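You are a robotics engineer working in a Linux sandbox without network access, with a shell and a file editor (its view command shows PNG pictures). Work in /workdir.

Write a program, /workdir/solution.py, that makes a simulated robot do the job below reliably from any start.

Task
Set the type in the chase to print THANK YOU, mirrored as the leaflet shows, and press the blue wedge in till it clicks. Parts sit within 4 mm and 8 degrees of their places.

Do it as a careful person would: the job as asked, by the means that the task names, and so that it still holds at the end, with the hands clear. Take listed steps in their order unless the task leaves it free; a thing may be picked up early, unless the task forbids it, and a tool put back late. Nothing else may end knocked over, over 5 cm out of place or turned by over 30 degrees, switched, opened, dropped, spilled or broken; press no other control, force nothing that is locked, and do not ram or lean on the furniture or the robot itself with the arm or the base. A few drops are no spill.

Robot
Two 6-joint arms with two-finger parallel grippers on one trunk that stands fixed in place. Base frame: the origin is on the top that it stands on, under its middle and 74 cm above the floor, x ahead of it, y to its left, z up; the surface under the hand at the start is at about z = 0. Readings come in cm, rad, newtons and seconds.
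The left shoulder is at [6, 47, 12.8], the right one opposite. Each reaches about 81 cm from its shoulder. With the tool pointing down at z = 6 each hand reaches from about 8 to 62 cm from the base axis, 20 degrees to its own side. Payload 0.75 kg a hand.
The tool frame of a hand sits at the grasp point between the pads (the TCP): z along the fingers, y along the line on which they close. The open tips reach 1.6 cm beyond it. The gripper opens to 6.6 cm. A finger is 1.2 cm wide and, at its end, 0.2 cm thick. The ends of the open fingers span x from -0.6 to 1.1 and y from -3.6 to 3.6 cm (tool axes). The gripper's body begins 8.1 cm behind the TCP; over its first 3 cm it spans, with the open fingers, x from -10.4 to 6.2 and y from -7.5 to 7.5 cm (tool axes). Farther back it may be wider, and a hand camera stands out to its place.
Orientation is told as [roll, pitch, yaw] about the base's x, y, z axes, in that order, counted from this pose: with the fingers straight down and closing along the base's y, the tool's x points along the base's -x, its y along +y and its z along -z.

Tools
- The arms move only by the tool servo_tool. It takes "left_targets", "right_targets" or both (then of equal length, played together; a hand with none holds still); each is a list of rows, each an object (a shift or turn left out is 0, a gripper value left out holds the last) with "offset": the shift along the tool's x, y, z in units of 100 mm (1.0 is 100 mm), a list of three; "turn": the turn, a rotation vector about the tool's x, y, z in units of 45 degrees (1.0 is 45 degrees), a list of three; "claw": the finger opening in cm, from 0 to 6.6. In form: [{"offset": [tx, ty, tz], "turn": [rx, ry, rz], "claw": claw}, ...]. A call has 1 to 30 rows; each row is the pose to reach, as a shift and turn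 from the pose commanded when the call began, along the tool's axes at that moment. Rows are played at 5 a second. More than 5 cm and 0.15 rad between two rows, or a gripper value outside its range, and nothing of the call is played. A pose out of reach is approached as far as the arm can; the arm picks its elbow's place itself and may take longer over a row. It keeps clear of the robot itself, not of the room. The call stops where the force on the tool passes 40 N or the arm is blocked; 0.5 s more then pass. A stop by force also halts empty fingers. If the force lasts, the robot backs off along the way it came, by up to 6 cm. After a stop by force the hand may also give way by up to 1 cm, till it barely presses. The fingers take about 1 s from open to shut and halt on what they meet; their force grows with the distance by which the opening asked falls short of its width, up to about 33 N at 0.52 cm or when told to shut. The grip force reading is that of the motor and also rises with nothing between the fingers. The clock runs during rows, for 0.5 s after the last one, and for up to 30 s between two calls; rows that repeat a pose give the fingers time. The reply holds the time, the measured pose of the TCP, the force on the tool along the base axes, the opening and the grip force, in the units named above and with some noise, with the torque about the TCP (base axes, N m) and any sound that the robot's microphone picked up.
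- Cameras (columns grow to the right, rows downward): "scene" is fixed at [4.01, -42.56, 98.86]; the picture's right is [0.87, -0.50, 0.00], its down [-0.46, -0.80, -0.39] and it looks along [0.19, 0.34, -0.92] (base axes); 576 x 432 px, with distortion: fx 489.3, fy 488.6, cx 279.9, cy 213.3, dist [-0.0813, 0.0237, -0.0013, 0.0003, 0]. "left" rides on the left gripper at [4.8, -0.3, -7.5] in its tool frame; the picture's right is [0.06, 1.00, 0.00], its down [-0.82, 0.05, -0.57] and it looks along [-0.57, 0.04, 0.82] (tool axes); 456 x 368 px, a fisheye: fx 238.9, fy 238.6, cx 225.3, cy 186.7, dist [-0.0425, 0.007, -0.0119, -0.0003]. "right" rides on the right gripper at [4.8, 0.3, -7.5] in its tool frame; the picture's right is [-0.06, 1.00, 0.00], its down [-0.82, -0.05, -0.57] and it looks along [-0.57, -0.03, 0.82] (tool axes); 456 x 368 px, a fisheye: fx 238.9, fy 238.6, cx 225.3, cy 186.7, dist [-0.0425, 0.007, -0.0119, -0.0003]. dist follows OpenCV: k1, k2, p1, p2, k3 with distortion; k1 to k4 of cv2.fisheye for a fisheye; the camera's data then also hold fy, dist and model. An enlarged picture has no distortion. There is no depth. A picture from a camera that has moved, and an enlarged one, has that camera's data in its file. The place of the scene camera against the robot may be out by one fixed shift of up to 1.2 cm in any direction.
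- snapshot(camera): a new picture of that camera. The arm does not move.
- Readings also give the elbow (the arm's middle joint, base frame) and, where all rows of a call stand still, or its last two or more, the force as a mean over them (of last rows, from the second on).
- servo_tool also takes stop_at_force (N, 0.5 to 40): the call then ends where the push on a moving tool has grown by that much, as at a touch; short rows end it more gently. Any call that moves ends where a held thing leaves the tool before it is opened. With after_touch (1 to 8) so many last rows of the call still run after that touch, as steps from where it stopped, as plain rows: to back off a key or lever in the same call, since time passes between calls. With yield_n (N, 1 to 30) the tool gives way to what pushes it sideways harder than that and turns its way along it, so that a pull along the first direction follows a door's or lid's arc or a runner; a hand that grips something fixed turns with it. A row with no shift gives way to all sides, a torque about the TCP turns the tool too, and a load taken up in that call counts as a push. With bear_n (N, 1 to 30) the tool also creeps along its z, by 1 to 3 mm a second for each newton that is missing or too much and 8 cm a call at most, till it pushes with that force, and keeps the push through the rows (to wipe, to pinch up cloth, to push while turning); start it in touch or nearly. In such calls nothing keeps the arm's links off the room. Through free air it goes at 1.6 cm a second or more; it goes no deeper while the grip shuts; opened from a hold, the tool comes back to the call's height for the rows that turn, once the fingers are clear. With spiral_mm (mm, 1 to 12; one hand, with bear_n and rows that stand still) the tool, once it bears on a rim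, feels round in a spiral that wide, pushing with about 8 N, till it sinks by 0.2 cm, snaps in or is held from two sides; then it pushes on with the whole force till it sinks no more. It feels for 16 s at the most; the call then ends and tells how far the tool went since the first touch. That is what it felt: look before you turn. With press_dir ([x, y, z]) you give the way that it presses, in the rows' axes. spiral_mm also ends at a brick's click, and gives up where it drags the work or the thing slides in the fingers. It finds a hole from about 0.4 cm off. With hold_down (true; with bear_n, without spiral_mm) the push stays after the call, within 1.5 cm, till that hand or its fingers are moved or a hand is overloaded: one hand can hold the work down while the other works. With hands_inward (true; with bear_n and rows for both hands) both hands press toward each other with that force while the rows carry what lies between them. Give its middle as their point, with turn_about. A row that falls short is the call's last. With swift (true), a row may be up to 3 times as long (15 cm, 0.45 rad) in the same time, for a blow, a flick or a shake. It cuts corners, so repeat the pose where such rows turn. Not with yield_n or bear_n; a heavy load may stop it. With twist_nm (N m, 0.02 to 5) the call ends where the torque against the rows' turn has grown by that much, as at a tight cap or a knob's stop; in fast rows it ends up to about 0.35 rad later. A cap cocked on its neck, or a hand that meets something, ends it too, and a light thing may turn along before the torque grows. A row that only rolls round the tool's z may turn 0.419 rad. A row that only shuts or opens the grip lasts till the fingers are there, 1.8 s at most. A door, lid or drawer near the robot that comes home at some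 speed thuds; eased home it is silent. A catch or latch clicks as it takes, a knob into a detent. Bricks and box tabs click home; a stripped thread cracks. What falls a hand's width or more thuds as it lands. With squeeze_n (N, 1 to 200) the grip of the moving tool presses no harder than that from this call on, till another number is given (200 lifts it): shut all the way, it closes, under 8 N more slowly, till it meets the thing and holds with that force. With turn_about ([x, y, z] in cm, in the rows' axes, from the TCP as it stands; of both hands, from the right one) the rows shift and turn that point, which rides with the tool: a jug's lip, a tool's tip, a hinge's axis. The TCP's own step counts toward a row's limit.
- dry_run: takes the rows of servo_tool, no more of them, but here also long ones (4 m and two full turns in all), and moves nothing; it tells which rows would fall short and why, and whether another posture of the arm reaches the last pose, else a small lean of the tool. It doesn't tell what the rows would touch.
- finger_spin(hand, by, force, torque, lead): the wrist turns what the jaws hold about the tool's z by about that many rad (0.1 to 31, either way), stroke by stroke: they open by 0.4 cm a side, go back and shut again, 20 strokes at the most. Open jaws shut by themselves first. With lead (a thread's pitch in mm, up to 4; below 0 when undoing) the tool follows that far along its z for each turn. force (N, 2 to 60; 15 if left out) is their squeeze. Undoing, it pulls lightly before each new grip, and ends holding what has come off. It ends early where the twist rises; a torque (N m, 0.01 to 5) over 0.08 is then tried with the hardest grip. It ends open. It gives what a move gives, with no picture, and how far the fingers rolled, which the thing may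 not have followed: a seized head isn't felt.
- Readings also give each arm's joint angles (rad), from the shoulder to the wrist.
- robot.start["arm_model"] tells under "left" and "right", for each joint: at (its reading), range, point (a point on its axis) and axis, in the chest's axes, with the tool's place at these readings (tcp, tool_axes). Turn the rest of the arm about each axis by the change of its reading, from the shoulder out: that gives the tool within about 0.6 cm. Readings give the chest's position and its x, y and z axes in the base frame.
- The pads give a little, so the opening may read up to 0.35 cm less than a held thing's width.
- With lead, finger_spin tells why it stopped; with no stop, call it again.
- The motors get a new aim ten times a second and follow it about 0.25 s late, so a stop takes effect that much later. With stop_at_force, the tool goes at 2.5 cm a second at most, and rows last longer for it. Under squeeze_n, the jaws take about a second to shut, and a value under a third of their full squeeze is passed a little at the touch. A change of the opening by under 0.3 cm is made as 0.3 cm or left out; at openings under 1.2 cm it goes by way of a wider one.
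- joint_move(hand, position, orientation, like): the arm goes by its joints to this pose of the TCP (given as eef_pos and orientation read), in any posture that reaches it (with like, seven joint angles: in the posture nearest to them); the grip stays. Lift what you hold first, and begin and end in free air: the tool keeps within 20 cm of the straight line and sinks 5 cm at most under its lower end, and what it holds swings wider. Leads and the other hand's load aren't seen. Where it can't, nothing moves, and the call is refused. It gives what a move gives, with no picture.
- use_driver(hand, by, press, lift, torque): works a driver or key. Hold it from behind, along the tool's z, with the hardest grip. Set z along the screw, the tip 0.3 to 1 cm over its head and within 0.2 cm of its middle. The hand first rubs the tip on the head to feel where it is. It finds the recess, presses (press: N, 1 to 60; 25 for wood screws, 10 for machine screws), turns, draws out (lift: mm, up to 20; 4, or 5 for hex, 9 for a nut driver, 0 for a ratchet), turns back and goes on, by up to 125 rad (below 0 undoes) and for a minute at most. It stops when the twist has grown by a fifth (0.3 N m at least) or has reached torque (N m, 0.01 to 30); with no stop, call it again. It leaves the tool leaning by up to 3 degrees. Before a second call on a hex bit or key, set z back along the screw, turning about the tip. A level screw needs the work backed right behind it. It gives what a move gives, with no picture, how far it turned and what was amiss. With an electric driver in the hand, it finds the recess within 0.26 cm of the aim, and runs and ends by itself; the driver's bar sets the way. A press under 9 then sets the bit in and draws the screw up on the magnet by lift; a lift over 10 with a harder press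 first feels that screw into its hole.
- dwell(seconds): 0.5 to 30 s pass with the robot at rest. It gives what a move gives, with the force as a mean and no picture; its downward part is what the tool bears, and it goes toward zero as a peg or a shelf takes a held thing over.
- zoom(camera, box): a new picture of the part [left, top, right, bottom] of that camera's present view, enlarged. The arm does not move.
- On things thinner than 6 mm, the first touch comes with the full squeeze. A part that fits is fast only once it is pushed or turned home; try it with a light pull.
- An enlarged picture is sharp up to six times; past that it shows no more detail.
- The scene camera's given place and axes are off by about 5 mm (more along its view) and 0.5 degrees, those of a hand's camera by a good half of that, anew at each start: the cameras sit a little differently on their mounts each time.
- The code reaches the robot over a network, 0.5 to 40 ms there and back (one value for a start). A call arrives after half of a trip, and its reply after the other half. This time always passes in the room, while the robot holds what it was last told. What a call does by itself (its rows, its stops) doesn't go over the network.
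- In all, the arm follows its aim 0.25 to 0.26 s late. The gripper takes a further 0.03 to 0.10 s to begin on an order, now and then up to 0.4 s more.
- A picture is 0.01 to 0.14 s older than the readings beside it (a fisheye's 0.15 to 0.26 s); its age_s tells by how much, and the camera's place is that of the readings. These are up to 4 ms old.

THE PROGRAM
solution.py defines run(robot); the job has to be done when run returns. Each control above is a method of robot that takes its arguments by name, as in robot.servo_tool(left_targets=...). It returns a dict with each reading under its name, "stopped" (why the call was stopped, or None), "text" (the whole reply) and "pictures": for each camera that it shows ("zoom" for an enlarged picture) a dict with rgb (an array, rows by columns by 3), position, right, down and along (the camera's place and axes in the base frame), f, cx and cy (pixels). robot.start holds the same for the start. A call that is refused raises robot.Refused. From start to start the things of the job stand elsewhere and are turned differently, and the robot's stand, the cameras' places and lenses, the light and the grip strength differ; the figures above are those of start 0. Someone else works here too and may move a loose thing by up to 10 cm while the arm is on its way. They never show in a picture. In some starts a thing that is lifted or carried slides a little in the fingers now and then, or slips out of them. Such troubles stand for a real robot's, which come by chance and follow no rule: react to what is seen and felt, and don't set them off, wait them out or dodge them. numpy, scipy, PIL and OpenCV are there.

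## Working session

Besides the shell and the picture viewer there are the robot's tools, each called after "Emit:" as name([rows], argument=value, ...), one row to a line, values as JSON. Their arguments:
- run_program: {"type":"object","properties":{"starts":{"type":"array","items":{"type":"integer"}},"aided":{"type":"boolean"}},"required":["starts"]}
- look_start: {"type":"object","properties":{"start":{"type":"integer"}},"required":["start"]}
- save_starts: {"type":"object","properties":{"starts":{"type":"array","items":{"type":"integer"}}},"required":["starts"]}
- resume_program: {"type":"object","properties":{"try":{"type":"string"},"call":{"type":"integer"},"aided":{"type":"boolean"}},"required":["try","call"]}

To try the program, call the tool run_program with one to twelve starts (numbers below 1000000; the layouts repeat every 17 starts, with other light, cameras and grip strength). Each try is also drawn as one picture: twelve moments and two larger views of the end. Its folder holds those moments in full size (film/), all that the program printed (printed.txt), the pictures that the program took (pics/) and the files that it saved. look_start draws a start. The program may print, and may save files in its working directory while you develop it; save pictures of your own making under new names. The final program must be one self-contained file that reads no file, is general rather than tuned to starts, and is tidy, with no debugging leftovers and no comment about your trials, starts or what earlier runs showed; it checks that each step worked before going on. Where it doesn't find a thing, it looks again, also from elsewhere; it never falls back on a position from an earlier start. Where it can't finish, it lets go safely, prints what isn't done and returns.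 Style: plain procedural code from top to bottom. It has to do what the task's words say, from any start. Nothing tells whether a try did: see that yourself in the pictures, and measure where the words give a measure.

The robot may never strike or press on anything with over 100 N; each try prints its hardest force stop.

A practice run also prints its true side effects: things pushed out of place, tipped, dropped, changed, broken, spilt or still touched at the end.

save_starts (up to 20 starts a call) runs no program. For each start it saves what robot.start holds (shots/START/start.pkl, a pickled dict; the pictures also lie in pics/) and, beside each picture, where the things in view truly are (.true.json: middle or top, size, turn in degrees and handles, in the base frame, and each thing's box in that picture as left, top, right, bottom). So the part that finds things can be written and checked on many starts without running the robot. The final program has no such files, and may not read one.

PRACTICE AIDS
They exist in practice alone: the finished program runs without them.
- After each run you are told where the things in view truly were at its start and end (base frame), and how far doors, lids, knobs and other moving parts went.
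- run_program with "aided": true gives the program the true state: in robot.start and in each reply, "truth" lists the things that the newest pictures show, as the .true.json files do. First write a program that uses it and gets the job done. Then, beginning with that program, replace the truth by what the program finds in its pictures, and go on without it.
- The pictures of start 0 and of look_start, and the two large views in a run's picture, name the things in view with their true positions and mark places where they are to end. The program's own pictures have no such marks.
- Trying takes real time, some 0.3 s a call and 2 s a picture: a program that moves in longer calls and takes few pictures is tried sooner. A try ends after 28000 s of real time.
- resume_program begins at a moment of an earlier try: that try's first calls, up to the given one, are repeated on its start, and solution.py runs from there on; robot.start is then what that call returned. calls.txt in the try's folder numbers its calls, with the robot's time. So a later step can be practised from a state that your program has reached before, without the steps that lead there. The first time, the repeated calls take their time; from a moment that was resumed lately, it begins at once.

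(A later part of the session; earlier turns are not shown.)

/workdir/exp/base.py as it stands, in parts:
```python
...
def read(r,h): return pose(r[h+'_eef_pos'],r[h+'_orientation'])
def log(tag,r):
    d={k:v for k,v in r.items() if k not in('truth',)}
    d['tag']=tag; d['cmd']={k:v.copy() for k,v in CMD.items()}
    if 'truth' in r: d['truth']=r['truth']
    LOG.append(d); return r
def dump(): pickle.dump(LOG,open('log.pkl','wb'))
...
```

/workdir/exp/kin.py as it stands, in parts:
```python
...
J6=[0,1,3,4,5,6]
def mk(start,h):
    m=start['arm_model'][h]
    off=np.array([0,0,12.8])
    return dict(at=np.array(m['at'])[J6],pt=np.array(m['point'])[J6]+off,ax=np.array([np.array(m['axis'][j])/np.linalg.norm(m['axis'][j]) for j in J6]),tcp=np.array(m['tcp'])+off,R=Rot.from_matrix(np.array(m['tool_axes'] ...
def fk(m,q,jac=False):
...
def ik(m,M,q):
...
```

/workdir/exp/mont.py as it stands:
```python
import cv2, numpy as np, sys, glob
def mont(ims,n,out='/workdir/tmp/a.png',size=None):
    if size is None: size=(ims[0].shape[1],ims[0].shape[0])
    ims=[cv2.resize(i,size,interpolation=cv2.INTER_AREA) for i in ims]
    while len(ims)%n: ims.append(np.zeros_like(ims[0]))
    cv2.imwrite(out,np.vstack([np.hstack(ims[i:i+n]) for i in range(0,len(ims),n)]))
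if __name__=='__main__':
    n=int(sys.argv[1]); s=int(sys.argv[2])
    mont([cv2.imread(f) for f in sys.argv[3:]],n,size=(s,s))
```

View /workdir/tmp/a.png

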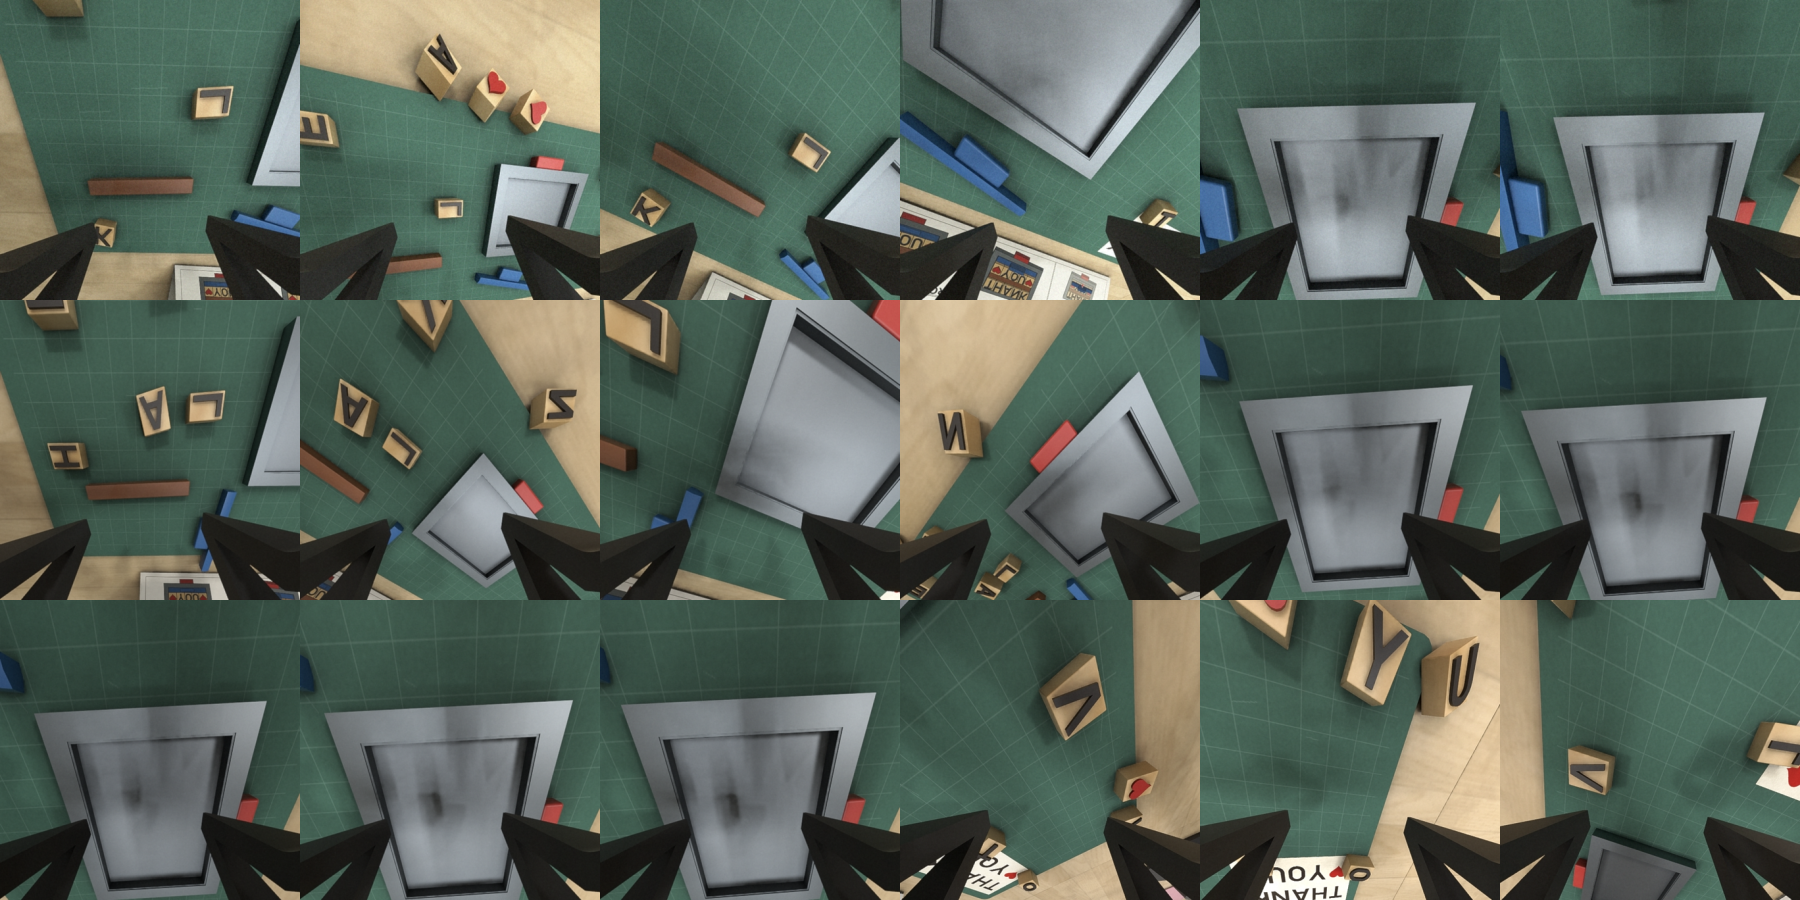

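```bash
cd /workdir; cat > exp/grid.py <<'EOF'
import numpy as np, cv2
from scipy.spatial.transform import Rotation as Rot
def T(R,p):
    M=np.eye(4);M[:3,:3]=R;M[:3,3]=p;return M
def camT(p): return T(Rot.from_matrix(np.c_[p['right'],p['down'],p['along']]).as_matrix(),p['position'])
def proj(p,C,X):
    Y=(np.asarray(X,float)-C[:3,3])@C[:3,:3]; return Y[...,:2]/Y[...,2:]*p['f']+[p['cx'],p['cy']]
def upd(C,x): return T(Rot.from_rotvec(x[:3]).as_matrix()@C[:3,:3],C[:3,3]+x[3:6])
def ridges(p):
    im=p['rgb'].astype('f4')
    s=cv2.GaussianBlur(im,(0,0),1.5)+4
    g=(s[...,1]-s[...,0])/s.sum(2); b=(s[...,1]-s[...,2])/s.sum(2)
    mat=((g>0.06)&(b>0.0)).astype('u1')
    mat=cv2.erode(cv2.morphologyEx(mat,cv2.MORPH_CLOSE,np.ones((3,3))),np.ones((9,9)))
    L=cv2.GaussianBlur(np.log(im.mean(2)+8),(0,0),1.3)
    gy,gx=np.gradient(L); gxy,gxx=np.gradient(gx); gyy=np.gradient(gy,axis=0)
    lam=(gxx+gyy)/2-np.hypot((gxx-gyy)/2,gxy)
    a=0.5*np.arctan2(-2*gxy,gyy-gxx); nx,ny=np.cos(a),np.sin(a)
    t=-(gx*nx+gy*ny)/np.minimum(lam,-1e-9)
    mat[:4]=0;mat[-4:]=0;mat[:,:4]=0;mat[:,-4:]=0
    ok=(mat>0)&(np.abs(t)<0.55)&(lam<0)
    v,u=np.nonzero(ok)
    w=-lam[ok]; o=np.argsort(-w)[:max(1,int(0.035*mat.sum()))]
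    return np.c_[u+(t*nx)[ok],v+(t*ny)[ok]][o],np.c_[-ny[ok],nx[ok]][o],w[o],mat
def fitgrid(p,C,phase=(0,0),span=0.12,dbg=False):
    uv,tg,w,mat=ridges(p)
    if len(uv)<200: return None
    d=np.c_[(uv-[p['cx'],p['cy']])/p['f'],np.ones(len(uv))]
    def hit(C,d):
        D=d@C[:3,:3].T; s=(0.8-C[2,3])/D[:,2]; return C[:2,3]+D[:,:2]*s[:,None],s
    X,s=hit(C,d); X2,_=hit(C,d+np.c_[tg,0*w]/p['f'])
    e=np.abs(X2-X); ax=(e[:,0]>e[:,1]).astype(int)
    keep=(s>0)&(np.linalg.norm(X-C[:2,3],axis=1)<1.5*(C[2,3]))&(e.min(1)<0.45*e.max(1))
    d,ax,w=d[keep],ax[keep],w[keep]
    if min((ax==0).sum(),(ax==1).sum())<60: return None
    D=(d@C[:3,:3].T)
    sub=np.random.default_rng(0).permutation(len(d))[:700]
    g=np.arange(-span,span+1e-6,0.02)
    rv=np.stack(np.meshgrid(g,g,g),-1).reshape(-1,3)
    Q=np.einsum('kij,nj->kni',Rot.from_rotvec(rv).as_matrix().astype('f4'),D[sub].astype('f4'))
    U=-np.where(ax[sub]==0,Q[...,0],Q[...,1])/Q[...,2]
    H=C[2,3]-0.8;best=(0,)
    for dh in np.arange(-1.5,1.51,0.3):
        E=np.exp(1j*np.pi*np.float32(H+dh)*U); a=E[:,ax[sub]==0].sum(1);b=E[:,ax[sub]==1].sum(1)
        sc=np.abs(a)+np.abs(b);k=sc.argmax()
        if sc[k]>best[0]: best=(sc[k],rv[k],dh,np.angle([a[k],b[k]])/np.pi)
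    sh=(np.array(phase)-C[:2,3]-best[3]+1)%2-1
    C1=upd(C,np.r_[best[1],sh,best[2]])
    for it,tol in enumerate([.4,.3,.2,.15,.1,.08,.06,.06,.06]):
        f=lambda C:hit(C,d)[0][np.arange(len(d)),ax]
        f0=f(C1); r=(f0-np.array(phase)[ax]+1)%2-1
        sc=hit(C1,d)[1]/H
        J=np.stack([(f(upd(C1,np.eye(6)[i]*1e-5))-f0)/1e-5 for i in range(6)],1)
        W=np.clip(1-(r/tol/np.maximum(sc,1))**2,0,1)**2/sc**2
        x=-np.linalg.solve(J.T@(J*W[:,None])+1e-6*np.eye(6),J.T@(W*r)); C1=upd(C1,x)
    return C1,(np.abs(r)<0.06).mean(),len(d),np.sqrt((W*r*r).sum()/W.sum())
EOF
cat > tmp/g1.py <<'EOF'
import sys,pickle,time; sys.path.insert(0,'exp')
from base import *; from kin import *; from grid import *
np.set_printoptions(precision=2,suppress=True,linewidth=200)
run=sys.argv[1]
L=pickle.load(open(f'runs/{run}/log.pkl','rb'))
out=[];n=0
for i,d in enumerate(L):
    if d['tag']!='zoom': continue
    p=d['pictures']['zoom'];C=camT(p);r=L[i-1]
    h=min(('left','right'),key=lambda h:np.linalg.norm(C[:3,3]-r[h+'_eef_pos']))
    f=fitgrid(p,C,phase=(0.5,0))
    if f is None: print(i,'none');continue
    C1=f[0]; e=Rot.from_matrix(C1[:3,:3]@C[:3,:3].T).as_rotvec()
    if len(sys.argv)>2: print(i,h[0],np.degrees(e),C1[:3,3]-C[:3,3],'%.2f %d %.3f'%f[1:])
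    out.append((h,i,C,C1,f[1],r))
pickle.dump((L[0],out),open(f'tmp/grid_{run}.pkl','wb'))
EOF
python3 tmp/g1.py 007_start3 >/dev/null & time python3 tmp/g1.py 007_start6 v; wait
```

```text
4 r [1.56 1.65 0.96] [-0.31 -0.86  0.81] 0.96 3798 0.015
6 r [0.12 1.87 0.34] [-0.06 -0.02 -0.05] 0.98 3734 0.015
8 r [0.84 1.58 1.25] [-0.03  0.28 -0.09] 0.96 3814 0.015
10 r [1.59 1.84 0.95] [ 0.3  -0.2   0.11] 0.96 3591 0.015
12 r [0.57 2.11 0.83] [ 0.04  0.14 -0.01] 0.97 3053 0.015
14 r [1.99 0.7  1.39] [0.22 0.3  0.21] 0.94 2286 0.017
16 r [0.67 2.35 1.07] [ 0.31 -0.04  0.07] 0.97 2352 0.015
18 r [0.96 1.22 0.87] [ 0.48 -0.26  0.04] 0.97 2357 0.016
20 r [1.07 2.21 0.39] [0.26 0.08 0.05] 0.98 2423 0.014
22 r [1.42 0.99 1.34] [0.34 0.26 0.15] 0.95 3751 0.014
24 r [1.39 1.61 0.88] [ 0.01  0.19 -0.02] 0.96 4139 0.015
26 r [-0.27  1.77  0.69] [ 0.07 -0.19 -0.04] 0.96 2184 0.012
28 r [0.44 2.15 1.35] [ 0.42 -0.09  0.02] 0.98 2105 0.014
30 r [-0.04  2.57  1.2 ] [ 0.42 -0.4   0.01] 0.95 2667 0.014
32 r [0.77 1.68 1.64] [ 0.35 -0.43  0.07] 0.95 4131 0.015
34 r [-0.    1.52  0.84] [0.24 0.05 0.  ] 0.93 2164 0.015
36 r [0.52 1.81 0.77] [-0.1   0.04 -0.09] 0.95 2918 0.013
38 r [0.49 1.84 0.91] [-0.16 -0.03 -0.12] 0.93 2841 0.013
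40 r [0.47 1.75 0.87] [ 0.03  0.   -0.06] 0.91 2770 0.012
42 r [0.31 1.74 0.85] [-0.09  0.02 -0.15] 0.90 2581 0.012
44 r [0.25 1.77 0.89] [-0.21  0.01 -0.17] 0.91 2795 0.013
46 r [0.36 1.78 0.93] [-0.16 -0.06 -0.1 ] 0.93 2267 0.014
48 r [0.34 1.81 0.88] [-0.12  0.08 -0.12] 0.91 2557 0.013
50 r [0.43 1.81 0.81] [-0.14  0.06 -0.07] 0.90 3253 0.013
52 r [0.29 1.77 0.89] [-0.14 -0.05 -0.16] 0.93 2950 0.013
54 r [0.39 1.81 0.96] [-0.13 -0.   -0.14] 0.93 3137 0.014
56 r [0.32 1.85 0.94] [-0.16 -0.04 -0.05] 0.95 3002 0.013
58 r [0.33 1.74 0.86] [-0.15 -0.01 -0.  ] 0.93 2583 0.012
60 r [0.35 1.74 0.88] [-0.12  0.03 -0.13] 0.90 2775 0.013
62 r [0.28 1.57 0.87] [-0.1   0.05 -0.08] 0.88 2306 0.013
64 r [0.54 1.84 0.83] [-0.14  0.03 -0.17] 0.92 2973 0.013
66 r [0.7  1.56 1.06] [-0.16 -0.02 -0.07] 0.92 2886 0.013
68 r [0.41 2.04 0.84] [-0.13  0.03 -0.07] 0.91 2625 0.012
70 r [0.4  1.81 0.69] [-0.12 -0.02 -0.12] 0.90 2707 0.013
72 r [0.34 1.83 0.99] [-0.12  0.01 -0.12] 0.89 2630 0.012
75 l [-0.52  1.22 -1.71] [ 0.34 -0.87  0.1 ] 0.90 3655 0.016
77 l [-0.38  2.48 -1.92] [-0.05  0.86 -0.01] 0.92 3628 0.015
79 l [-0.01  1.71 -1.71] [ 0.3   0.72 -0.14] 0.93 4282 0.016
81 l [-1.06  1.28 -2.18] [ 0.56  0.01 -0.26] 0.93 3596 0.015
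83 l [-0.97  1.52 -1.95] [ 0.28  0.85 -0.15] 0.94 3853 0.016
85 l [-0.24  1.96 -1.47] [ 0.39  0.72 -0.09] 0.97 2979 0.016
87 l [-0.12  1.65 -1.94] [ 0.71  0.31 -0.26] 0.91 3305 0.015
89 l [ 0.58  1.75 -1.72] [-1.31  0.53 -0.12] 0.93 4648 0.014
91 l [-0.71  1.53 -1.97] [ 0.43  0.75 -0.15] 0.95 4549 0.014
93 l [-0.39  1.26 -1.8 ] [ 0.65  0.12 -0.28] 0.87 4173 0.015
95 l [-0.76  1.37 -1.98] [ 0.55  0.29 -0.22] 0.94 2741 0.015
97 l [-1.68  2.06 -2.18] [ 0.38  0.92 -0.04] 0.91 3863 0.015
99 l [-0.39  1.8  -1.97] [ 0.65  0.06 -0.3 ] 0.93 4506 0.015
101 l [-1.18  1.87 -2.14] [ 0.65  0.45 -0.22] 0.93 4689 0.015
103 l [-0.6   1.91 -2.28] [-0.1   0.78 -0.21] 0.94 3471 0.014
105 l [-1.36  1.43 -2.04] [ 0.6   0.19 -0.3 ] 0.91 2958 0.014
real	0m45.044s
user	0m44.028s
sys	0m0.570s
```

```bash
cd /workdir; cat > tmp/g2.py <<'EOF'
import sys,pickle,time; sys.path.insert(0,'exp')
from base import *; from kin import *; from grid import *
from scipy.optimize import least_squares
np.set_printoptions(precision=2,suppress=True,linewidth=200)
for run in sys.argv[1:]:
  st,out=pickle.load(open(f'tmp/grid_{run}.pkl','rb'))
  for h in ('right','left'):
    m=mk(st,h); D=[]
    qprev=None
    for hh,i,C,C1,fr,r in out:
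        if hh!=h or fr<0.7: continue
        M=read(r,h); q=ik(m,M,np.array(r[h+'_joint angles'])[J6]); X=np.linalg.inv(M)@C
        F,J=fk(m,q,True)
        # gravity levers
        com=F[:3,3]-F[:3,2]*10
        lev=(J[2]+np.cross(J[3:].T,com-F[:3,3])[:,2])/30
        sg=np.sign(q-qprev)*(np.abs(q-qprev)>0.004) if qprev is not None else 0*q
        if D: sg=np.where(sg==0,D[-1][5],sg)
        qprev=q
        D.append((q,X,C1,lev,C,sg))
    X=D[0][1]
    def res(x,use):
        o=[]
        for q,_,C1,lev,C,sg in D:
            dq=x[:6]+use[0]*x[14:20]*lev+use[1]*x[20:26]*sg+use[2]*(x[26:32]*np.sin(q)+x[32:38]*np.cos(q))+use[3]*x[38:44]*np.tanh(lev*100)
            P=fk(m,q+dq)@X@T(Rot.from_rotvec(x[6:9]).as_matrix(),x[9:12])
            e=C1[:3,3]-P[:3,3]-np.r_[x[12:14],0]; e[:2]=(e[:2]+1)%2-1
            o.append(np.r_[np.degrees(Rot.from_matrix(C1[:3,:3]@P[:3,:3].T).as_rotvec()),e*10/2])
        return np.array(o)
    sd=np.r_[[.05]*6,[.01]*3,[.4]*3,3,3,[.03]*6,[.01]*6,[.02]*12,[.01]*6]
    x=np.zeros(44)
    s=least_squares(lambda x:np.r_[res(x,(0,0,0,0))[:,:3].ravel(),0.1*x/sd],x); x=s.x
    for use in [(0,0,0,0),(1,0,0,0),(1,1,0,0),(1,0,1,0),(1,0,0,1)]:
        s=least_squares(lambda x:np.r_[res(x,use).ravel(),0.1*x/sd],x,loss='soft_l1',f_scale=0.5)
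        r=res(s.x,use); 
        print(run,h,use,'rms',r.std(0)*[1,1,1,2,2,2],'\n   off',np.degrees(s.x[:6]),'cam',np.degrees(s.x[6:9]),s.x[9:12],'ph',s.x[12:14],'\n   flex',np.degrees(s.x[14:20]),'bl',np.degrees(s.x[20:26]) if use[1] else np.degrees(s.x[26:38]) if use[2] else np.degrees(s.x[38:44]))
EOF
time python3 tmp/g2.py 007_start6
```

```text
007_start6 right (0, 0, 0, 0) rms [0.14 0.16 0.19 0.92 1.62 1.34] 
   off [-0.71  0.04 -0.48  1.96  0.95 -2.21] cam [ 0.26 -0.   -0.17] [ 0.32 -0.05  0.33] ph [ 0.01 -0.14] 
   flex [0. 0. 0. 0. 0. 0.] bl [0. 0. 0. 0. 0. 0.]
007_start6 right (1, 0, 0, 0) rms [0.14 0.15 0.19 0.91 1.6  1.34] 
   off [-0.68 -0.14 -0.96  1.95  1.09 -2.18] cam [ 0.28  0.01 -0.16] [ 0.33 -0.1   0.41] ph [ 0.03 -0.15] 
   flex [-0.   -0.07 -0.44 -1.   -2.08 -0.  ] bl [0. 0. 0. 0. 0. 0.]
007_start6 right (1, 1, 0, 0) rms [0.12 0.13 0.15 0.89 1.56 1.33] 
   off [-0.77  0.09 -0.77  1.98  1.   -2.27] cam [ 0.27  0.   -0.17] [ 0.33 -0.05  0.36] ph [-0.05 -0.14] 
   flex [-0.    0.01 -0.22 -0.12 -1.08 -0.  ] bl [-0.04 -0.03 -0.06 -0.07 -0.07 -0.07]
007_start6 right (1, 0, 1, 0) rms [0.13 0.14 0.15 0.87 1.71 1.35] 
   off [ 1.63 -0.55 -1.41  1.25  0.71 -2.34] cam [ 0.27 -0.01 -0.19] [ 0.32 -0.02  0.32] ph [ 0.12 -0.09] 
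   flex [-0.    0.83 -1.01 -1.38  0.7  -0.  ] bl [-1.91  1.09  0.35 -0.21 -0.13  0.16 -1.26  1.34  0.37  0.73  0.55  0.33]
007_start6 right (1, 0, 0, 1) rms [0.14 0.15 0.19 0.92 1.6  1.35] 
   off [-0.67 -0.14 -0.98  1.94  1.15 -2.16] cam [ 0.28  0.02 -0.16] [ 0.33 -0.12  0.43] ph [ 0.04 -0.16] 
   flex [ 0.   -0.07 -0.47 -0.41 -0.06 -0.  ] bl [-0.    0.01  0.04 -0.05 -0.11 -0.01]
007_start6 left (0, 0, 0, 0) rms [0.16 0.14 0.11 0.41 1.03 0.67] 
   off [-0.58 -0.05  0.03  1.51  0.49 -2.75] cam [ 0.03 -0.02  0.09] [0.11 0.17 0.48] ph [0.06 0.18] 
   flex [0. 0. 0. 0. 0. 0.] bl [0. 0. 0. 0. 0. 0.]
007_start6 left (1, 0, 0, 0) rms [0.16 0.13 0.11 0.41 1.03 0.63] 
   off [-0.59 -0.42 -0.05  1.52  0.51 -2.76] cam [ 0.04 -0.    0.11] [0.11 0.15 0.51] ph [0.08 0.15] 
   flex [ 0.   -0.19 -0.16  0.61 -0.4   0.  ] bl [0. 0. 0. 0. 0. 0.]
007_start6 left (1, 1, 0, 0) rms [0.15 0.13 0.08 0.42 0.99 0.63] 
   off [-0.58 -0.54  0.18  1.52  0.45 -2.75] cam [ 0.05 -0.01  0.1 ] [0.12 0.16 0.49] ph [0.09 0.14] 
   flex [-0.   -0.26  0.03  0.92  0.01  0.  ] bl [-0.02 -0.03 -0.04 -0.03 -0.04 -0.1 ]
007_start6 left (1, 0, 1, 0) rms [0.15 0.13 0.12 0.38 1.03 0.61] 
   off [ 0.73 -1.8   0.24  2.39  1.01 -2.76] cam [0.03 0.01 0.11] [0.11 0.1  0.56] ph [0.13 0.04] 
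   flex [ 0.   -0.02  0.11  0.43 -0.73  0.  ] bl [-0.97  0.7   0.2  -0.01 -0.53 -0.07 -0.97  1.22  0.2  -0.87  0.05 -0.01]
007_start6 left (1, 0, 0, 1) rms [0.17 0.14 0.11 0.38 1.02 0.64] 
   off [-0.58 -0.46 -0.02  1.53  0.55 -2.76] cam [ 0.02 -0.02  0.1 ] [0.11 0.14 0.52] ph [0.09 0.14] 
   flex [-0.   -0.2  -0.13  2.04 -0.15  0.  ] bl [ 0.    0.02  0.   -0.11 -0.03  0.03]
real	0m27.940s
user	0m41.648s
sys	0m0.083s
```

```bash
cd /workdir; export OMP_NUM_THREADS=1 OPENBLAS_NUM_THREADS=1; sed -i 's/for use in \[.*\]:$/for use in [(1,0,0,0),(1,1,0,0)]:/' tmp/g2.py; cat >> tmp/g2.py <<'EOF'
    if h=='right':
        for rr,d in zip(r,D): print(rr*[1,1,1,2,2,2],d[2][:3,3],d[5].astype(int))
EOF
time python3 tmp/g2.py 007_start3
```

```text
007_start3 right (1, 0, 0, 0) rms [0.13 0.15 0.15 0.68 1.14 1.04] 
   off [-0.37 -0.11 -1.35  0.76  0.66 -2.99] cam [-0.19  0.05 -0.1 ] [-0.01 -0.26  0.36] ph [-0.11 -0.07] 
   flex [-0.    0.15 -0.93 -2.71 -1.59  0.  ] bl [0. 0. 0. 0. 0. 0.]
007_start3 right (1, 1, 0, 0) rms [0.12 0.14 0.12 0.68 1.11 1.02] 
   off [-0.43  0.02 -1.14  0.77  0.58 -3.05] cam [-0.19  0.05 -0.11] [-0.01 -0.22  0.31] ph [-0.17 -0.07] 
   flex [ 0.    0.18 -0.72 -2.02 -0.95 -0.  ] bl [-0.03 -0.03 -0.05 -0.04 -0.04 -0.08]
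[-0.   -0.09 -0.23 -3.19 -6.2   5.73] [ 31.95 -24.95  22.36] [0 0 0 0 0 0]
[ 0.16  0.11  0.06 -0.1  -1.04 -0.47] [ 27.15 -17.97  15.04] [ 1  1  1 -1 -1 -1]
[-0.05 -0.14  0.17 -0.01  0.4  -0.31] [ 28.98 -23.32  19.7 ] [-1 -1  1  1  1 -1]
[-0.14  0.03  0.09 -0.2   0.4   0.15] [ 29.84 -18.75  16.49] [-1 -1  1  1  1  1]
[-0.09 -0.01  0.05  0.77  0.57 -0.17] [ 25.91 -19.13  21.94] [ 1  1 -1 -1  1 -1]
[-0.11 -0.22  0.04 -0.56  0.23  0.09] [ 26.17 -27.85  21.87] [-1 -1  1  1 -1  1]
[ 0.16  0.06 -0.07  0.35 -0.46  0.13] [ 22.54 -12.    20.6 ] [ 1  1 -1 -1  1  1]
[-0.14  0.25 -0.07  0.46  0.09  0.19] [ 31.68 -13.75  15.68] [-1 -1  1  1 -1  1]
[ 0.13  0.26 -0.04  1.15  0.04  0.28] [ 31.87 -14.46  16.9 ] [ 1  1 -1 -1  1 -1]
[ 0.03  0.06 -0.01  0.6   0.64 -0.5 ] [ 30.54 -27.    20.01] [-1 -1  1  1 -1 -1]
[-0.    0.07 -0.06  0.55  0.44  0.21] [ 31.19 -27.13  20.6 ] [ 1  1 -1 -1  1 -1]
[ 0.2   0.17  0.21  0.15 -1.03  0.18] [31.9  -9.81 16.53] [ 1  1 -1 -1 -1 -1]
[-0.19 -0.05  0.31  0.04  0.41 -0.04] [22.68 -7.11 19.07] [ 1 -1  1  1  1  1]
[ 0.11  0.18  0.06 -0.43 -0.2  -0.2 ] [28.73 -2.75 20.66] [ 1  1 -1 -1 -1  1]
[ 0.02 -0.51  0.2  -0.04  0.1   0.34] [29.53  0.82 17.91] [-1  1 -1  1  1  1]
[ 0.12 -0.06 -0.05  0.44 -0.12 -0.31] [31.35 -9.1  17.82] [-1 -1  1 -1 -1 -1]
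[ 0.08 -0.09  0.01 -0.39  0.14 -0.2 ] [ 30.82 -13.95  14.44] [ 1  1  1  1  1 -1]
[-0.05 -0.01 -0.01 -0.21 -0.54  0.19] [ 32.   -14.11  14.05] [-1  1 -1  1  1 -1]
[-0.1  -0.03 -0.01 -0.05  0.05 -0.52] [ 31.03 -13.95  13.33] [ 1  1  1  1 -1  1]
[-0.03 -0.04 -0.03  0.46  0.   -0.24] [ 29.57 -13.9   12.96] [ 1 -1  1  1 -1  1]
[ 0.02 -0.07  0.07 -0.61 -0.06  0.03] [ 30.6  -14.05  13.59] [-1 -1 -1  1  1 -1]
[-0.1  -0.04 -0.04 -0.41 -0.23 -0.42] [ 30.83 -12.79  14.15] [ 1  1 -1  1  1  1]
[ 0.02 -0.02  0.04  0.16  0.2   0.05] [ 30.89 -13.78  12.95] [-1  1  1  1 -1 -1]
[ 0.08  0.    0.11  0.28  0.33 -0.06] [ 30.81 -15.23  12.99] [-1 -1  1  1 -1 -1]
[-0.09 -0.06 -0.09 -0.3  -0.07  0.18] [ 30.91 -14.28  14.08] [ 1 -1 -1  1  1  1]
[ 0.09 -0.02 -0.03 -0.21  0.36  0.02] [ 30.9  -14.25  14.74] [ 1 -1 -1  1  1  1]
[-0.04  0.03 -0.01 -0.22  0.08  0.24] [ 30.96 -13.93  14.46] [ 1 -1  1  1 -1  1]
[-0.02 -0.    0.    0.07  0.51  0.65] [ 30.96 -13.91  12.96] [ 1  1  1  1 -1  1]
[ 0.09 -0.09  0.03 -0.49 -0.1  -0.78] [ 30.76 -14.19  13.07] [ 1  1 -1  1  1  1]
[-0.16 -0.06  0.11  0.16 -0.38  0.14] [ 30.82 -14.53  12.38] [-1 -1  1  1 -1 -1]
[ 0.21 -0.05 -0.03 -0.14 -0.02 -0.21] [ 30.8  -14.2   13.97] [ 1  1 -1 -1  1  1]
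[-0.34 -0.21 -0.27  0.49  0.07  0.2 ] [ 31.41 -14.08  14.05] [-1  1 -1  1  1 -1]
[-0.09  0.21 -0.09  0.49  0.45  0.99] [ 31.01 -13.92  13.  ] [ 1  1  1 -1 -1  1]
[-0.14  0.05 -0.3  -0.38 -0.35 -0.36] [ 31.33 -13.97  12.86] [ 1  1  1 -1  1 -1]
[-0.11 -0.02  0.13 -0.36 -0.28 -0.36] [ 30.92 -13.97  12.87] [ 1  1  1 -1  1  1]
007_start3 left (1, 0, 0, 0) rms [0.15 0.14 0.17 0.66 2.   1.14] 
   off [-1.14 -0.78 -0.46  3.17 -0.62 -0.49] cam [0.06 0.18 0.17] [-0.11  0.1   0.24] ph [-0.41  0.27] 
   flex [-0.   -0.32 -0.32 -1.41 -0.56  0.01] bl [0. 0. 0. 0. 0. 0.]
007_start3 left (1, 1, 0, 0) rms [0.14 0.15 0.1  0.66 1.93 1.1 ] 
   off [-1.11 -1.08 -0.03  3.17 -0.77 -0.46] cam [0.09 0.18 0.17] [-0.1   0.14  0.19] ph [-0.38  0.27] 
   flex [ 0.   -0.52  0.02 -0.89  0.11  0.  ] bl [-0.02 -0.07 -0.08 -0.05 -0.06 -0.15]
real	0m10.434s
user	0m10.343s
sys	0m0.064s
```

```bash
cd /workdir; export OMP_NUM_THREADS=1 OPENBLAS_NUM_THREADS=1; cat > tmp/l1.py <<'EOF'
import sys,pickle,time; sys.path.insert(0,'exp')
from base import *; from kin import *; from grid import *; from mont import mont
np.set_printoptions(precision=2,suppress=True,linewidth=200)
L=pickle.load(open('runs/006_start0/log.pkl','rb'))
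V=[d for d in L if 'thing' in d]
print(len(V))
ims=[]
for k in (0,2,4,6,8,10,12,14,16,22,24):
    ims.append(cv2.resize(V[k]['pictures']['zoom']['rgb'][...,::-1],None,fx=1,fy=1))
    print(k,V[k]['thing']['name'],V[k]['pictures']['zoom']['f'])
big=[]
for k,(u,v) in ((2,(248,270)),(10,(240,245)),(17,(290,285))):
    im=V[k]['pictures']['zoom']['rgb'][...,::-1][v-140:v+140,u-140:u+140]
    big.append(cv2.resize(im,None,fx=2.2,fy=2.2,interpolation=cv2.INTER_CUBIC))
mont(big,3)
EOF
python3 tmp/l1.py
```

```text
28
0 letter t type block 857.9
2 letter h type block 857.9
4 letter a type block 857.9
6 letter n type block 857.9
8 letter k type block 857.9
10 letter y type block 857.9
12 letter o type block 857.9
14 letter u type block 857.9
16 heart type block 857.9
22 letter l type block 857.9
24 v 857.9
```

View /workdir/tmp/a.png

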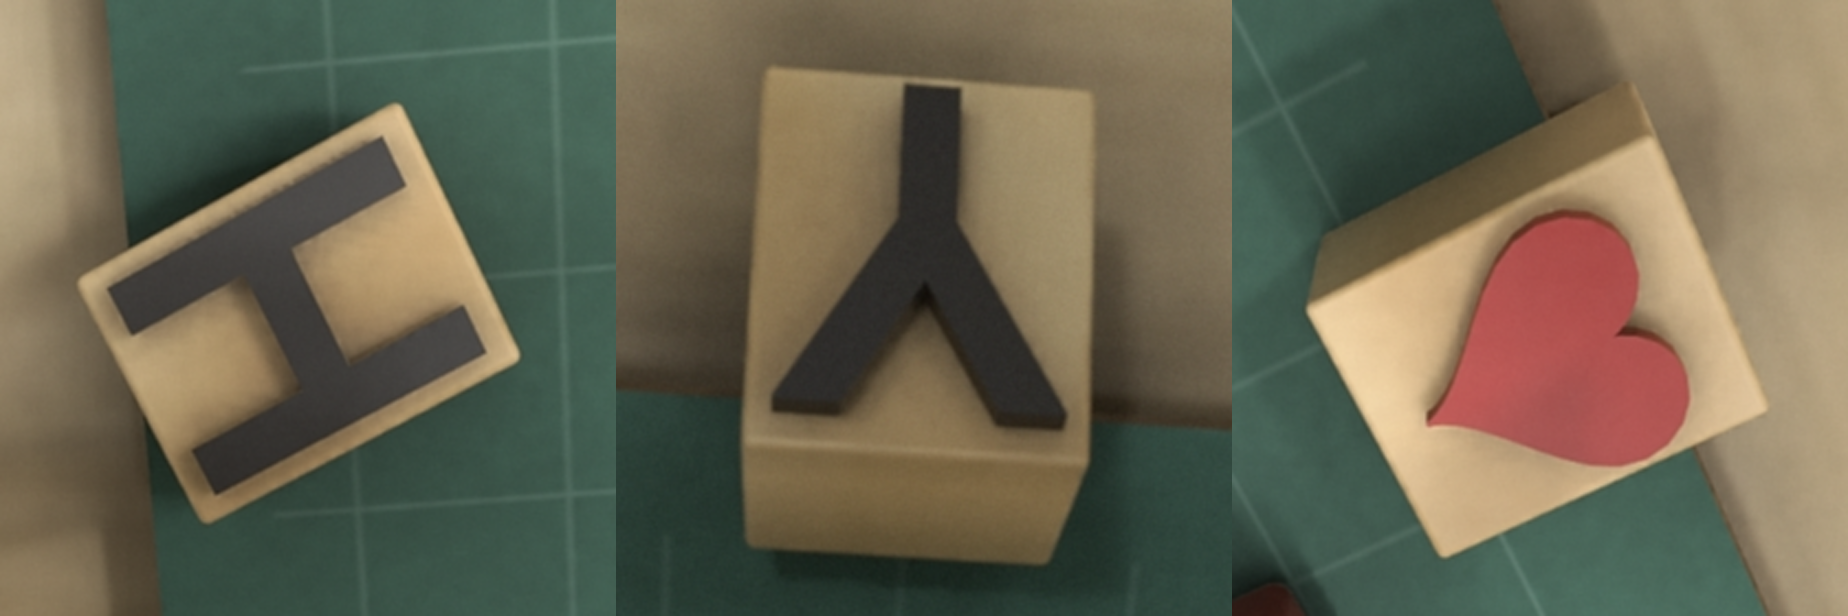

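```bash
cd /workdir; python3 -c "
import json,pickle,numpy as np
for i in range(17):
    seen={}
    for c in ['scene','left','right']:
        for t in json.load(open(f'shots/{i}/pics/000_{c}.true.json'))['things']:
            seen[t['name']]=t
    d=pickle.load(open(f'shots/{i}/start.pkl','rb'))
    print(i,[(k[5:9],t['centre'][:2],t['yaw']) for k,t in seen.items() if k.split()[-1] in('leaflet','board','chase') or not any(w in k for w in ('block','bar','wedge'))], d['arm_model']['left']['point'][1],d['chest position'],d['left_eef_pos'],d['right_eef_pos'],d['pictures']['right']['f'],d['pictures']['right']['rgb'].shape[:2],d['pictures']['scene']['position'].round())
"; python3 exp/mont.py 4 480 $(for i in 6 7 8 9 10 11 12 13 14 15 16; do echo shots/$i/pics/000_scene.png; done)
```

```text
0 [(' cha', [29.3, -18.0], -90.0), ('proj', [32.5, -18.0], -90.0), ('sett', [60.6, -19.2], -93.0)] [6.0, 47.0, 0.0] [0.02, -0.01, 12.8] [32.75, 13.55, 22.07] [35.23, -22.58, 22.08] 238.9 (368, 456) [  4. -43.  99.]
1 [(' cha', [29.3, -13.0], -90.0), ('proj', [32.5, -13.0], -90.0)] [6.0, 47.0, 0.0] [0.01, 0.02, 12.81] [32.24, 14.7, 25.4] [33.45, -11.54, 21.93] 238.9 (368, 456) [-46.  54.  89.]
2 [(' cha', [29.3, -18.0], -90.0), ('proj', [32.5, -18.0], -90.0)] [6.0, 47.0, 0.0] [0.01, 0.0, 12.79] [31.65, 16.06, 25.84] [33.71, -10.9, 24.23] 238.9 (368, 456) [ 5. -5. 97.]
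3 [(' cha', [29.3, -8.0], -90.0), ('proj', [32.5, -8.0], -90.0)] [6.0, 47.0, 0.0] [0.02, -0.0, 12.8] [39.4, 34.29, 24.7] [34.73, -6.91, 21.88] 238.9 (368, 456) [-27.  54.  61.]
4 [] [6.0, 47.0, 0.0] [0.0, 0.02, 12.81] [32.04, 48.09, 28.29] [39.55, -47.02, 20.46] 238.9 (368, 456) [-32. -52.  90.]
5 [(' cha', [29.3, -18.0], -90.0), ('proj', [32.5, -18.0], -90.0)] [6.0, 47.0, 0.0] [0.0, -0.01, 12.79] [31.73, 15.77, 24.99] [28.42, -5.99, 26.91] 238.9 (368, 456) [-22. -74.  69.]
6 [(' cha', [29.3, -8.0], -90.0), ('proj', [32.5, -8.0], -90.0)] [6.0, 47.0, 0.0] [0.02, 0.01, 12.82] [33.41, 25.21, 25.34] [34.29, -8.78, 21.82] 238.9 (368, 456) [-4.  7. 95.]
7 [(' cha', [29.3, -18.0], -90.0), ('proj', [32.5, -18.0], -90.0)] [6.0, 47.0, 0.0] [-0.01, 0.01, 12.78] [32.48, 14.12, 21.93] [27.27, -9.9, 27.33] 238.9 (368, 456) [-39. -84. 104.]
8 [(' cha', [29.3, -13.0], -90.0), ('proj', [32.5, -13.0], -90.0)] [6.0, 47.0, 0.0] [0.0, -0.0, 12.82] [32.52, 13.98, 22.04] [28.25, -6.54, 27.48] 238.9 (368, 456) [ 13. -72.  74.]
9 [(' cha', [29.3, -8.0], -90.0), ('proj', [32.5, -8.0], -90.0)] [6.0, 47.0, 0.0] [-0.0, -0.01, 12.82] [39.33, 29.15, 24.72] [29.04, 0.17, 21.88] 238.9 (368, 456) [-30. -59. 118.]
10 [(' cha', [29.3, -8.0], -90.0), ('proj', [32.5, -8.0], -90.0)] [6.0, 47.0, 0.0] [0.0, -0.0, 12.79] [37.45, 18.72, 22.08] [28.03, -7.55, 27.66] 238.9 (368, 456) [-7. 45. 75.]
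11 [] [6.0, 47.0, 0.0] [0.01, -0.01, 12.81] [29.57, 43.66, 26.04] [39.61, -47.02, 20.46] 238.9 (368, 456) [-2. 50. 92.]
12 [(' cha', [29.3, -18.0], -90.0), ('proj', [32.5, -18.0], -90.0)] [6.0, 47.0, 0.0] [-0.0, -0.01, 12.8] [33.31, 12.18, 24.79] [31.62, -16.0, 22.03] 238.9 (368, 456) [-51.  55. 139.]
13 [(' cha', [29.3, -18.0], -90.0), ('proj', [32.5, -18.0], -90.0)] [6.0, 47.0, 0.0] [-0.0, -0.0, 12.8] [34.37, 23.95, 22.05] [27.79, -8.35, 27.18] 238.9 (368, 456) [-30.  42.  60.]
14 [] [6.0, 47.0, 0.0] [0.0, 0.01, 12.78] [34.68, 46.36, 24.74] [39.59, -46.96, 20.49] 238.9 (368, 456) [-26. -57.  79.]
15 [(' cha', [29.3, -8.0], -90.0), ('proj', [32.5, -8.0], -90.0)] [6.0, 47.0, 0.0] [0.01, -0.01, 12.8] [33.91, 10.21, 21.99] [31.0, -17.07, 26.26] 238.9 (368, 456) [-3. 38. 84.]
16 [(' cha', [29.3, -8.0], -90.0), ('proj', [32.5, -8.0], -90.0)] [6.0, 47.0, 0.0] [-0.01, -0.01, 12.79] [34.39, 23.85, 26.22] [34.41, -8.42, 21.88] 238.9 (368, 456) [-12. -11. 132.]
```

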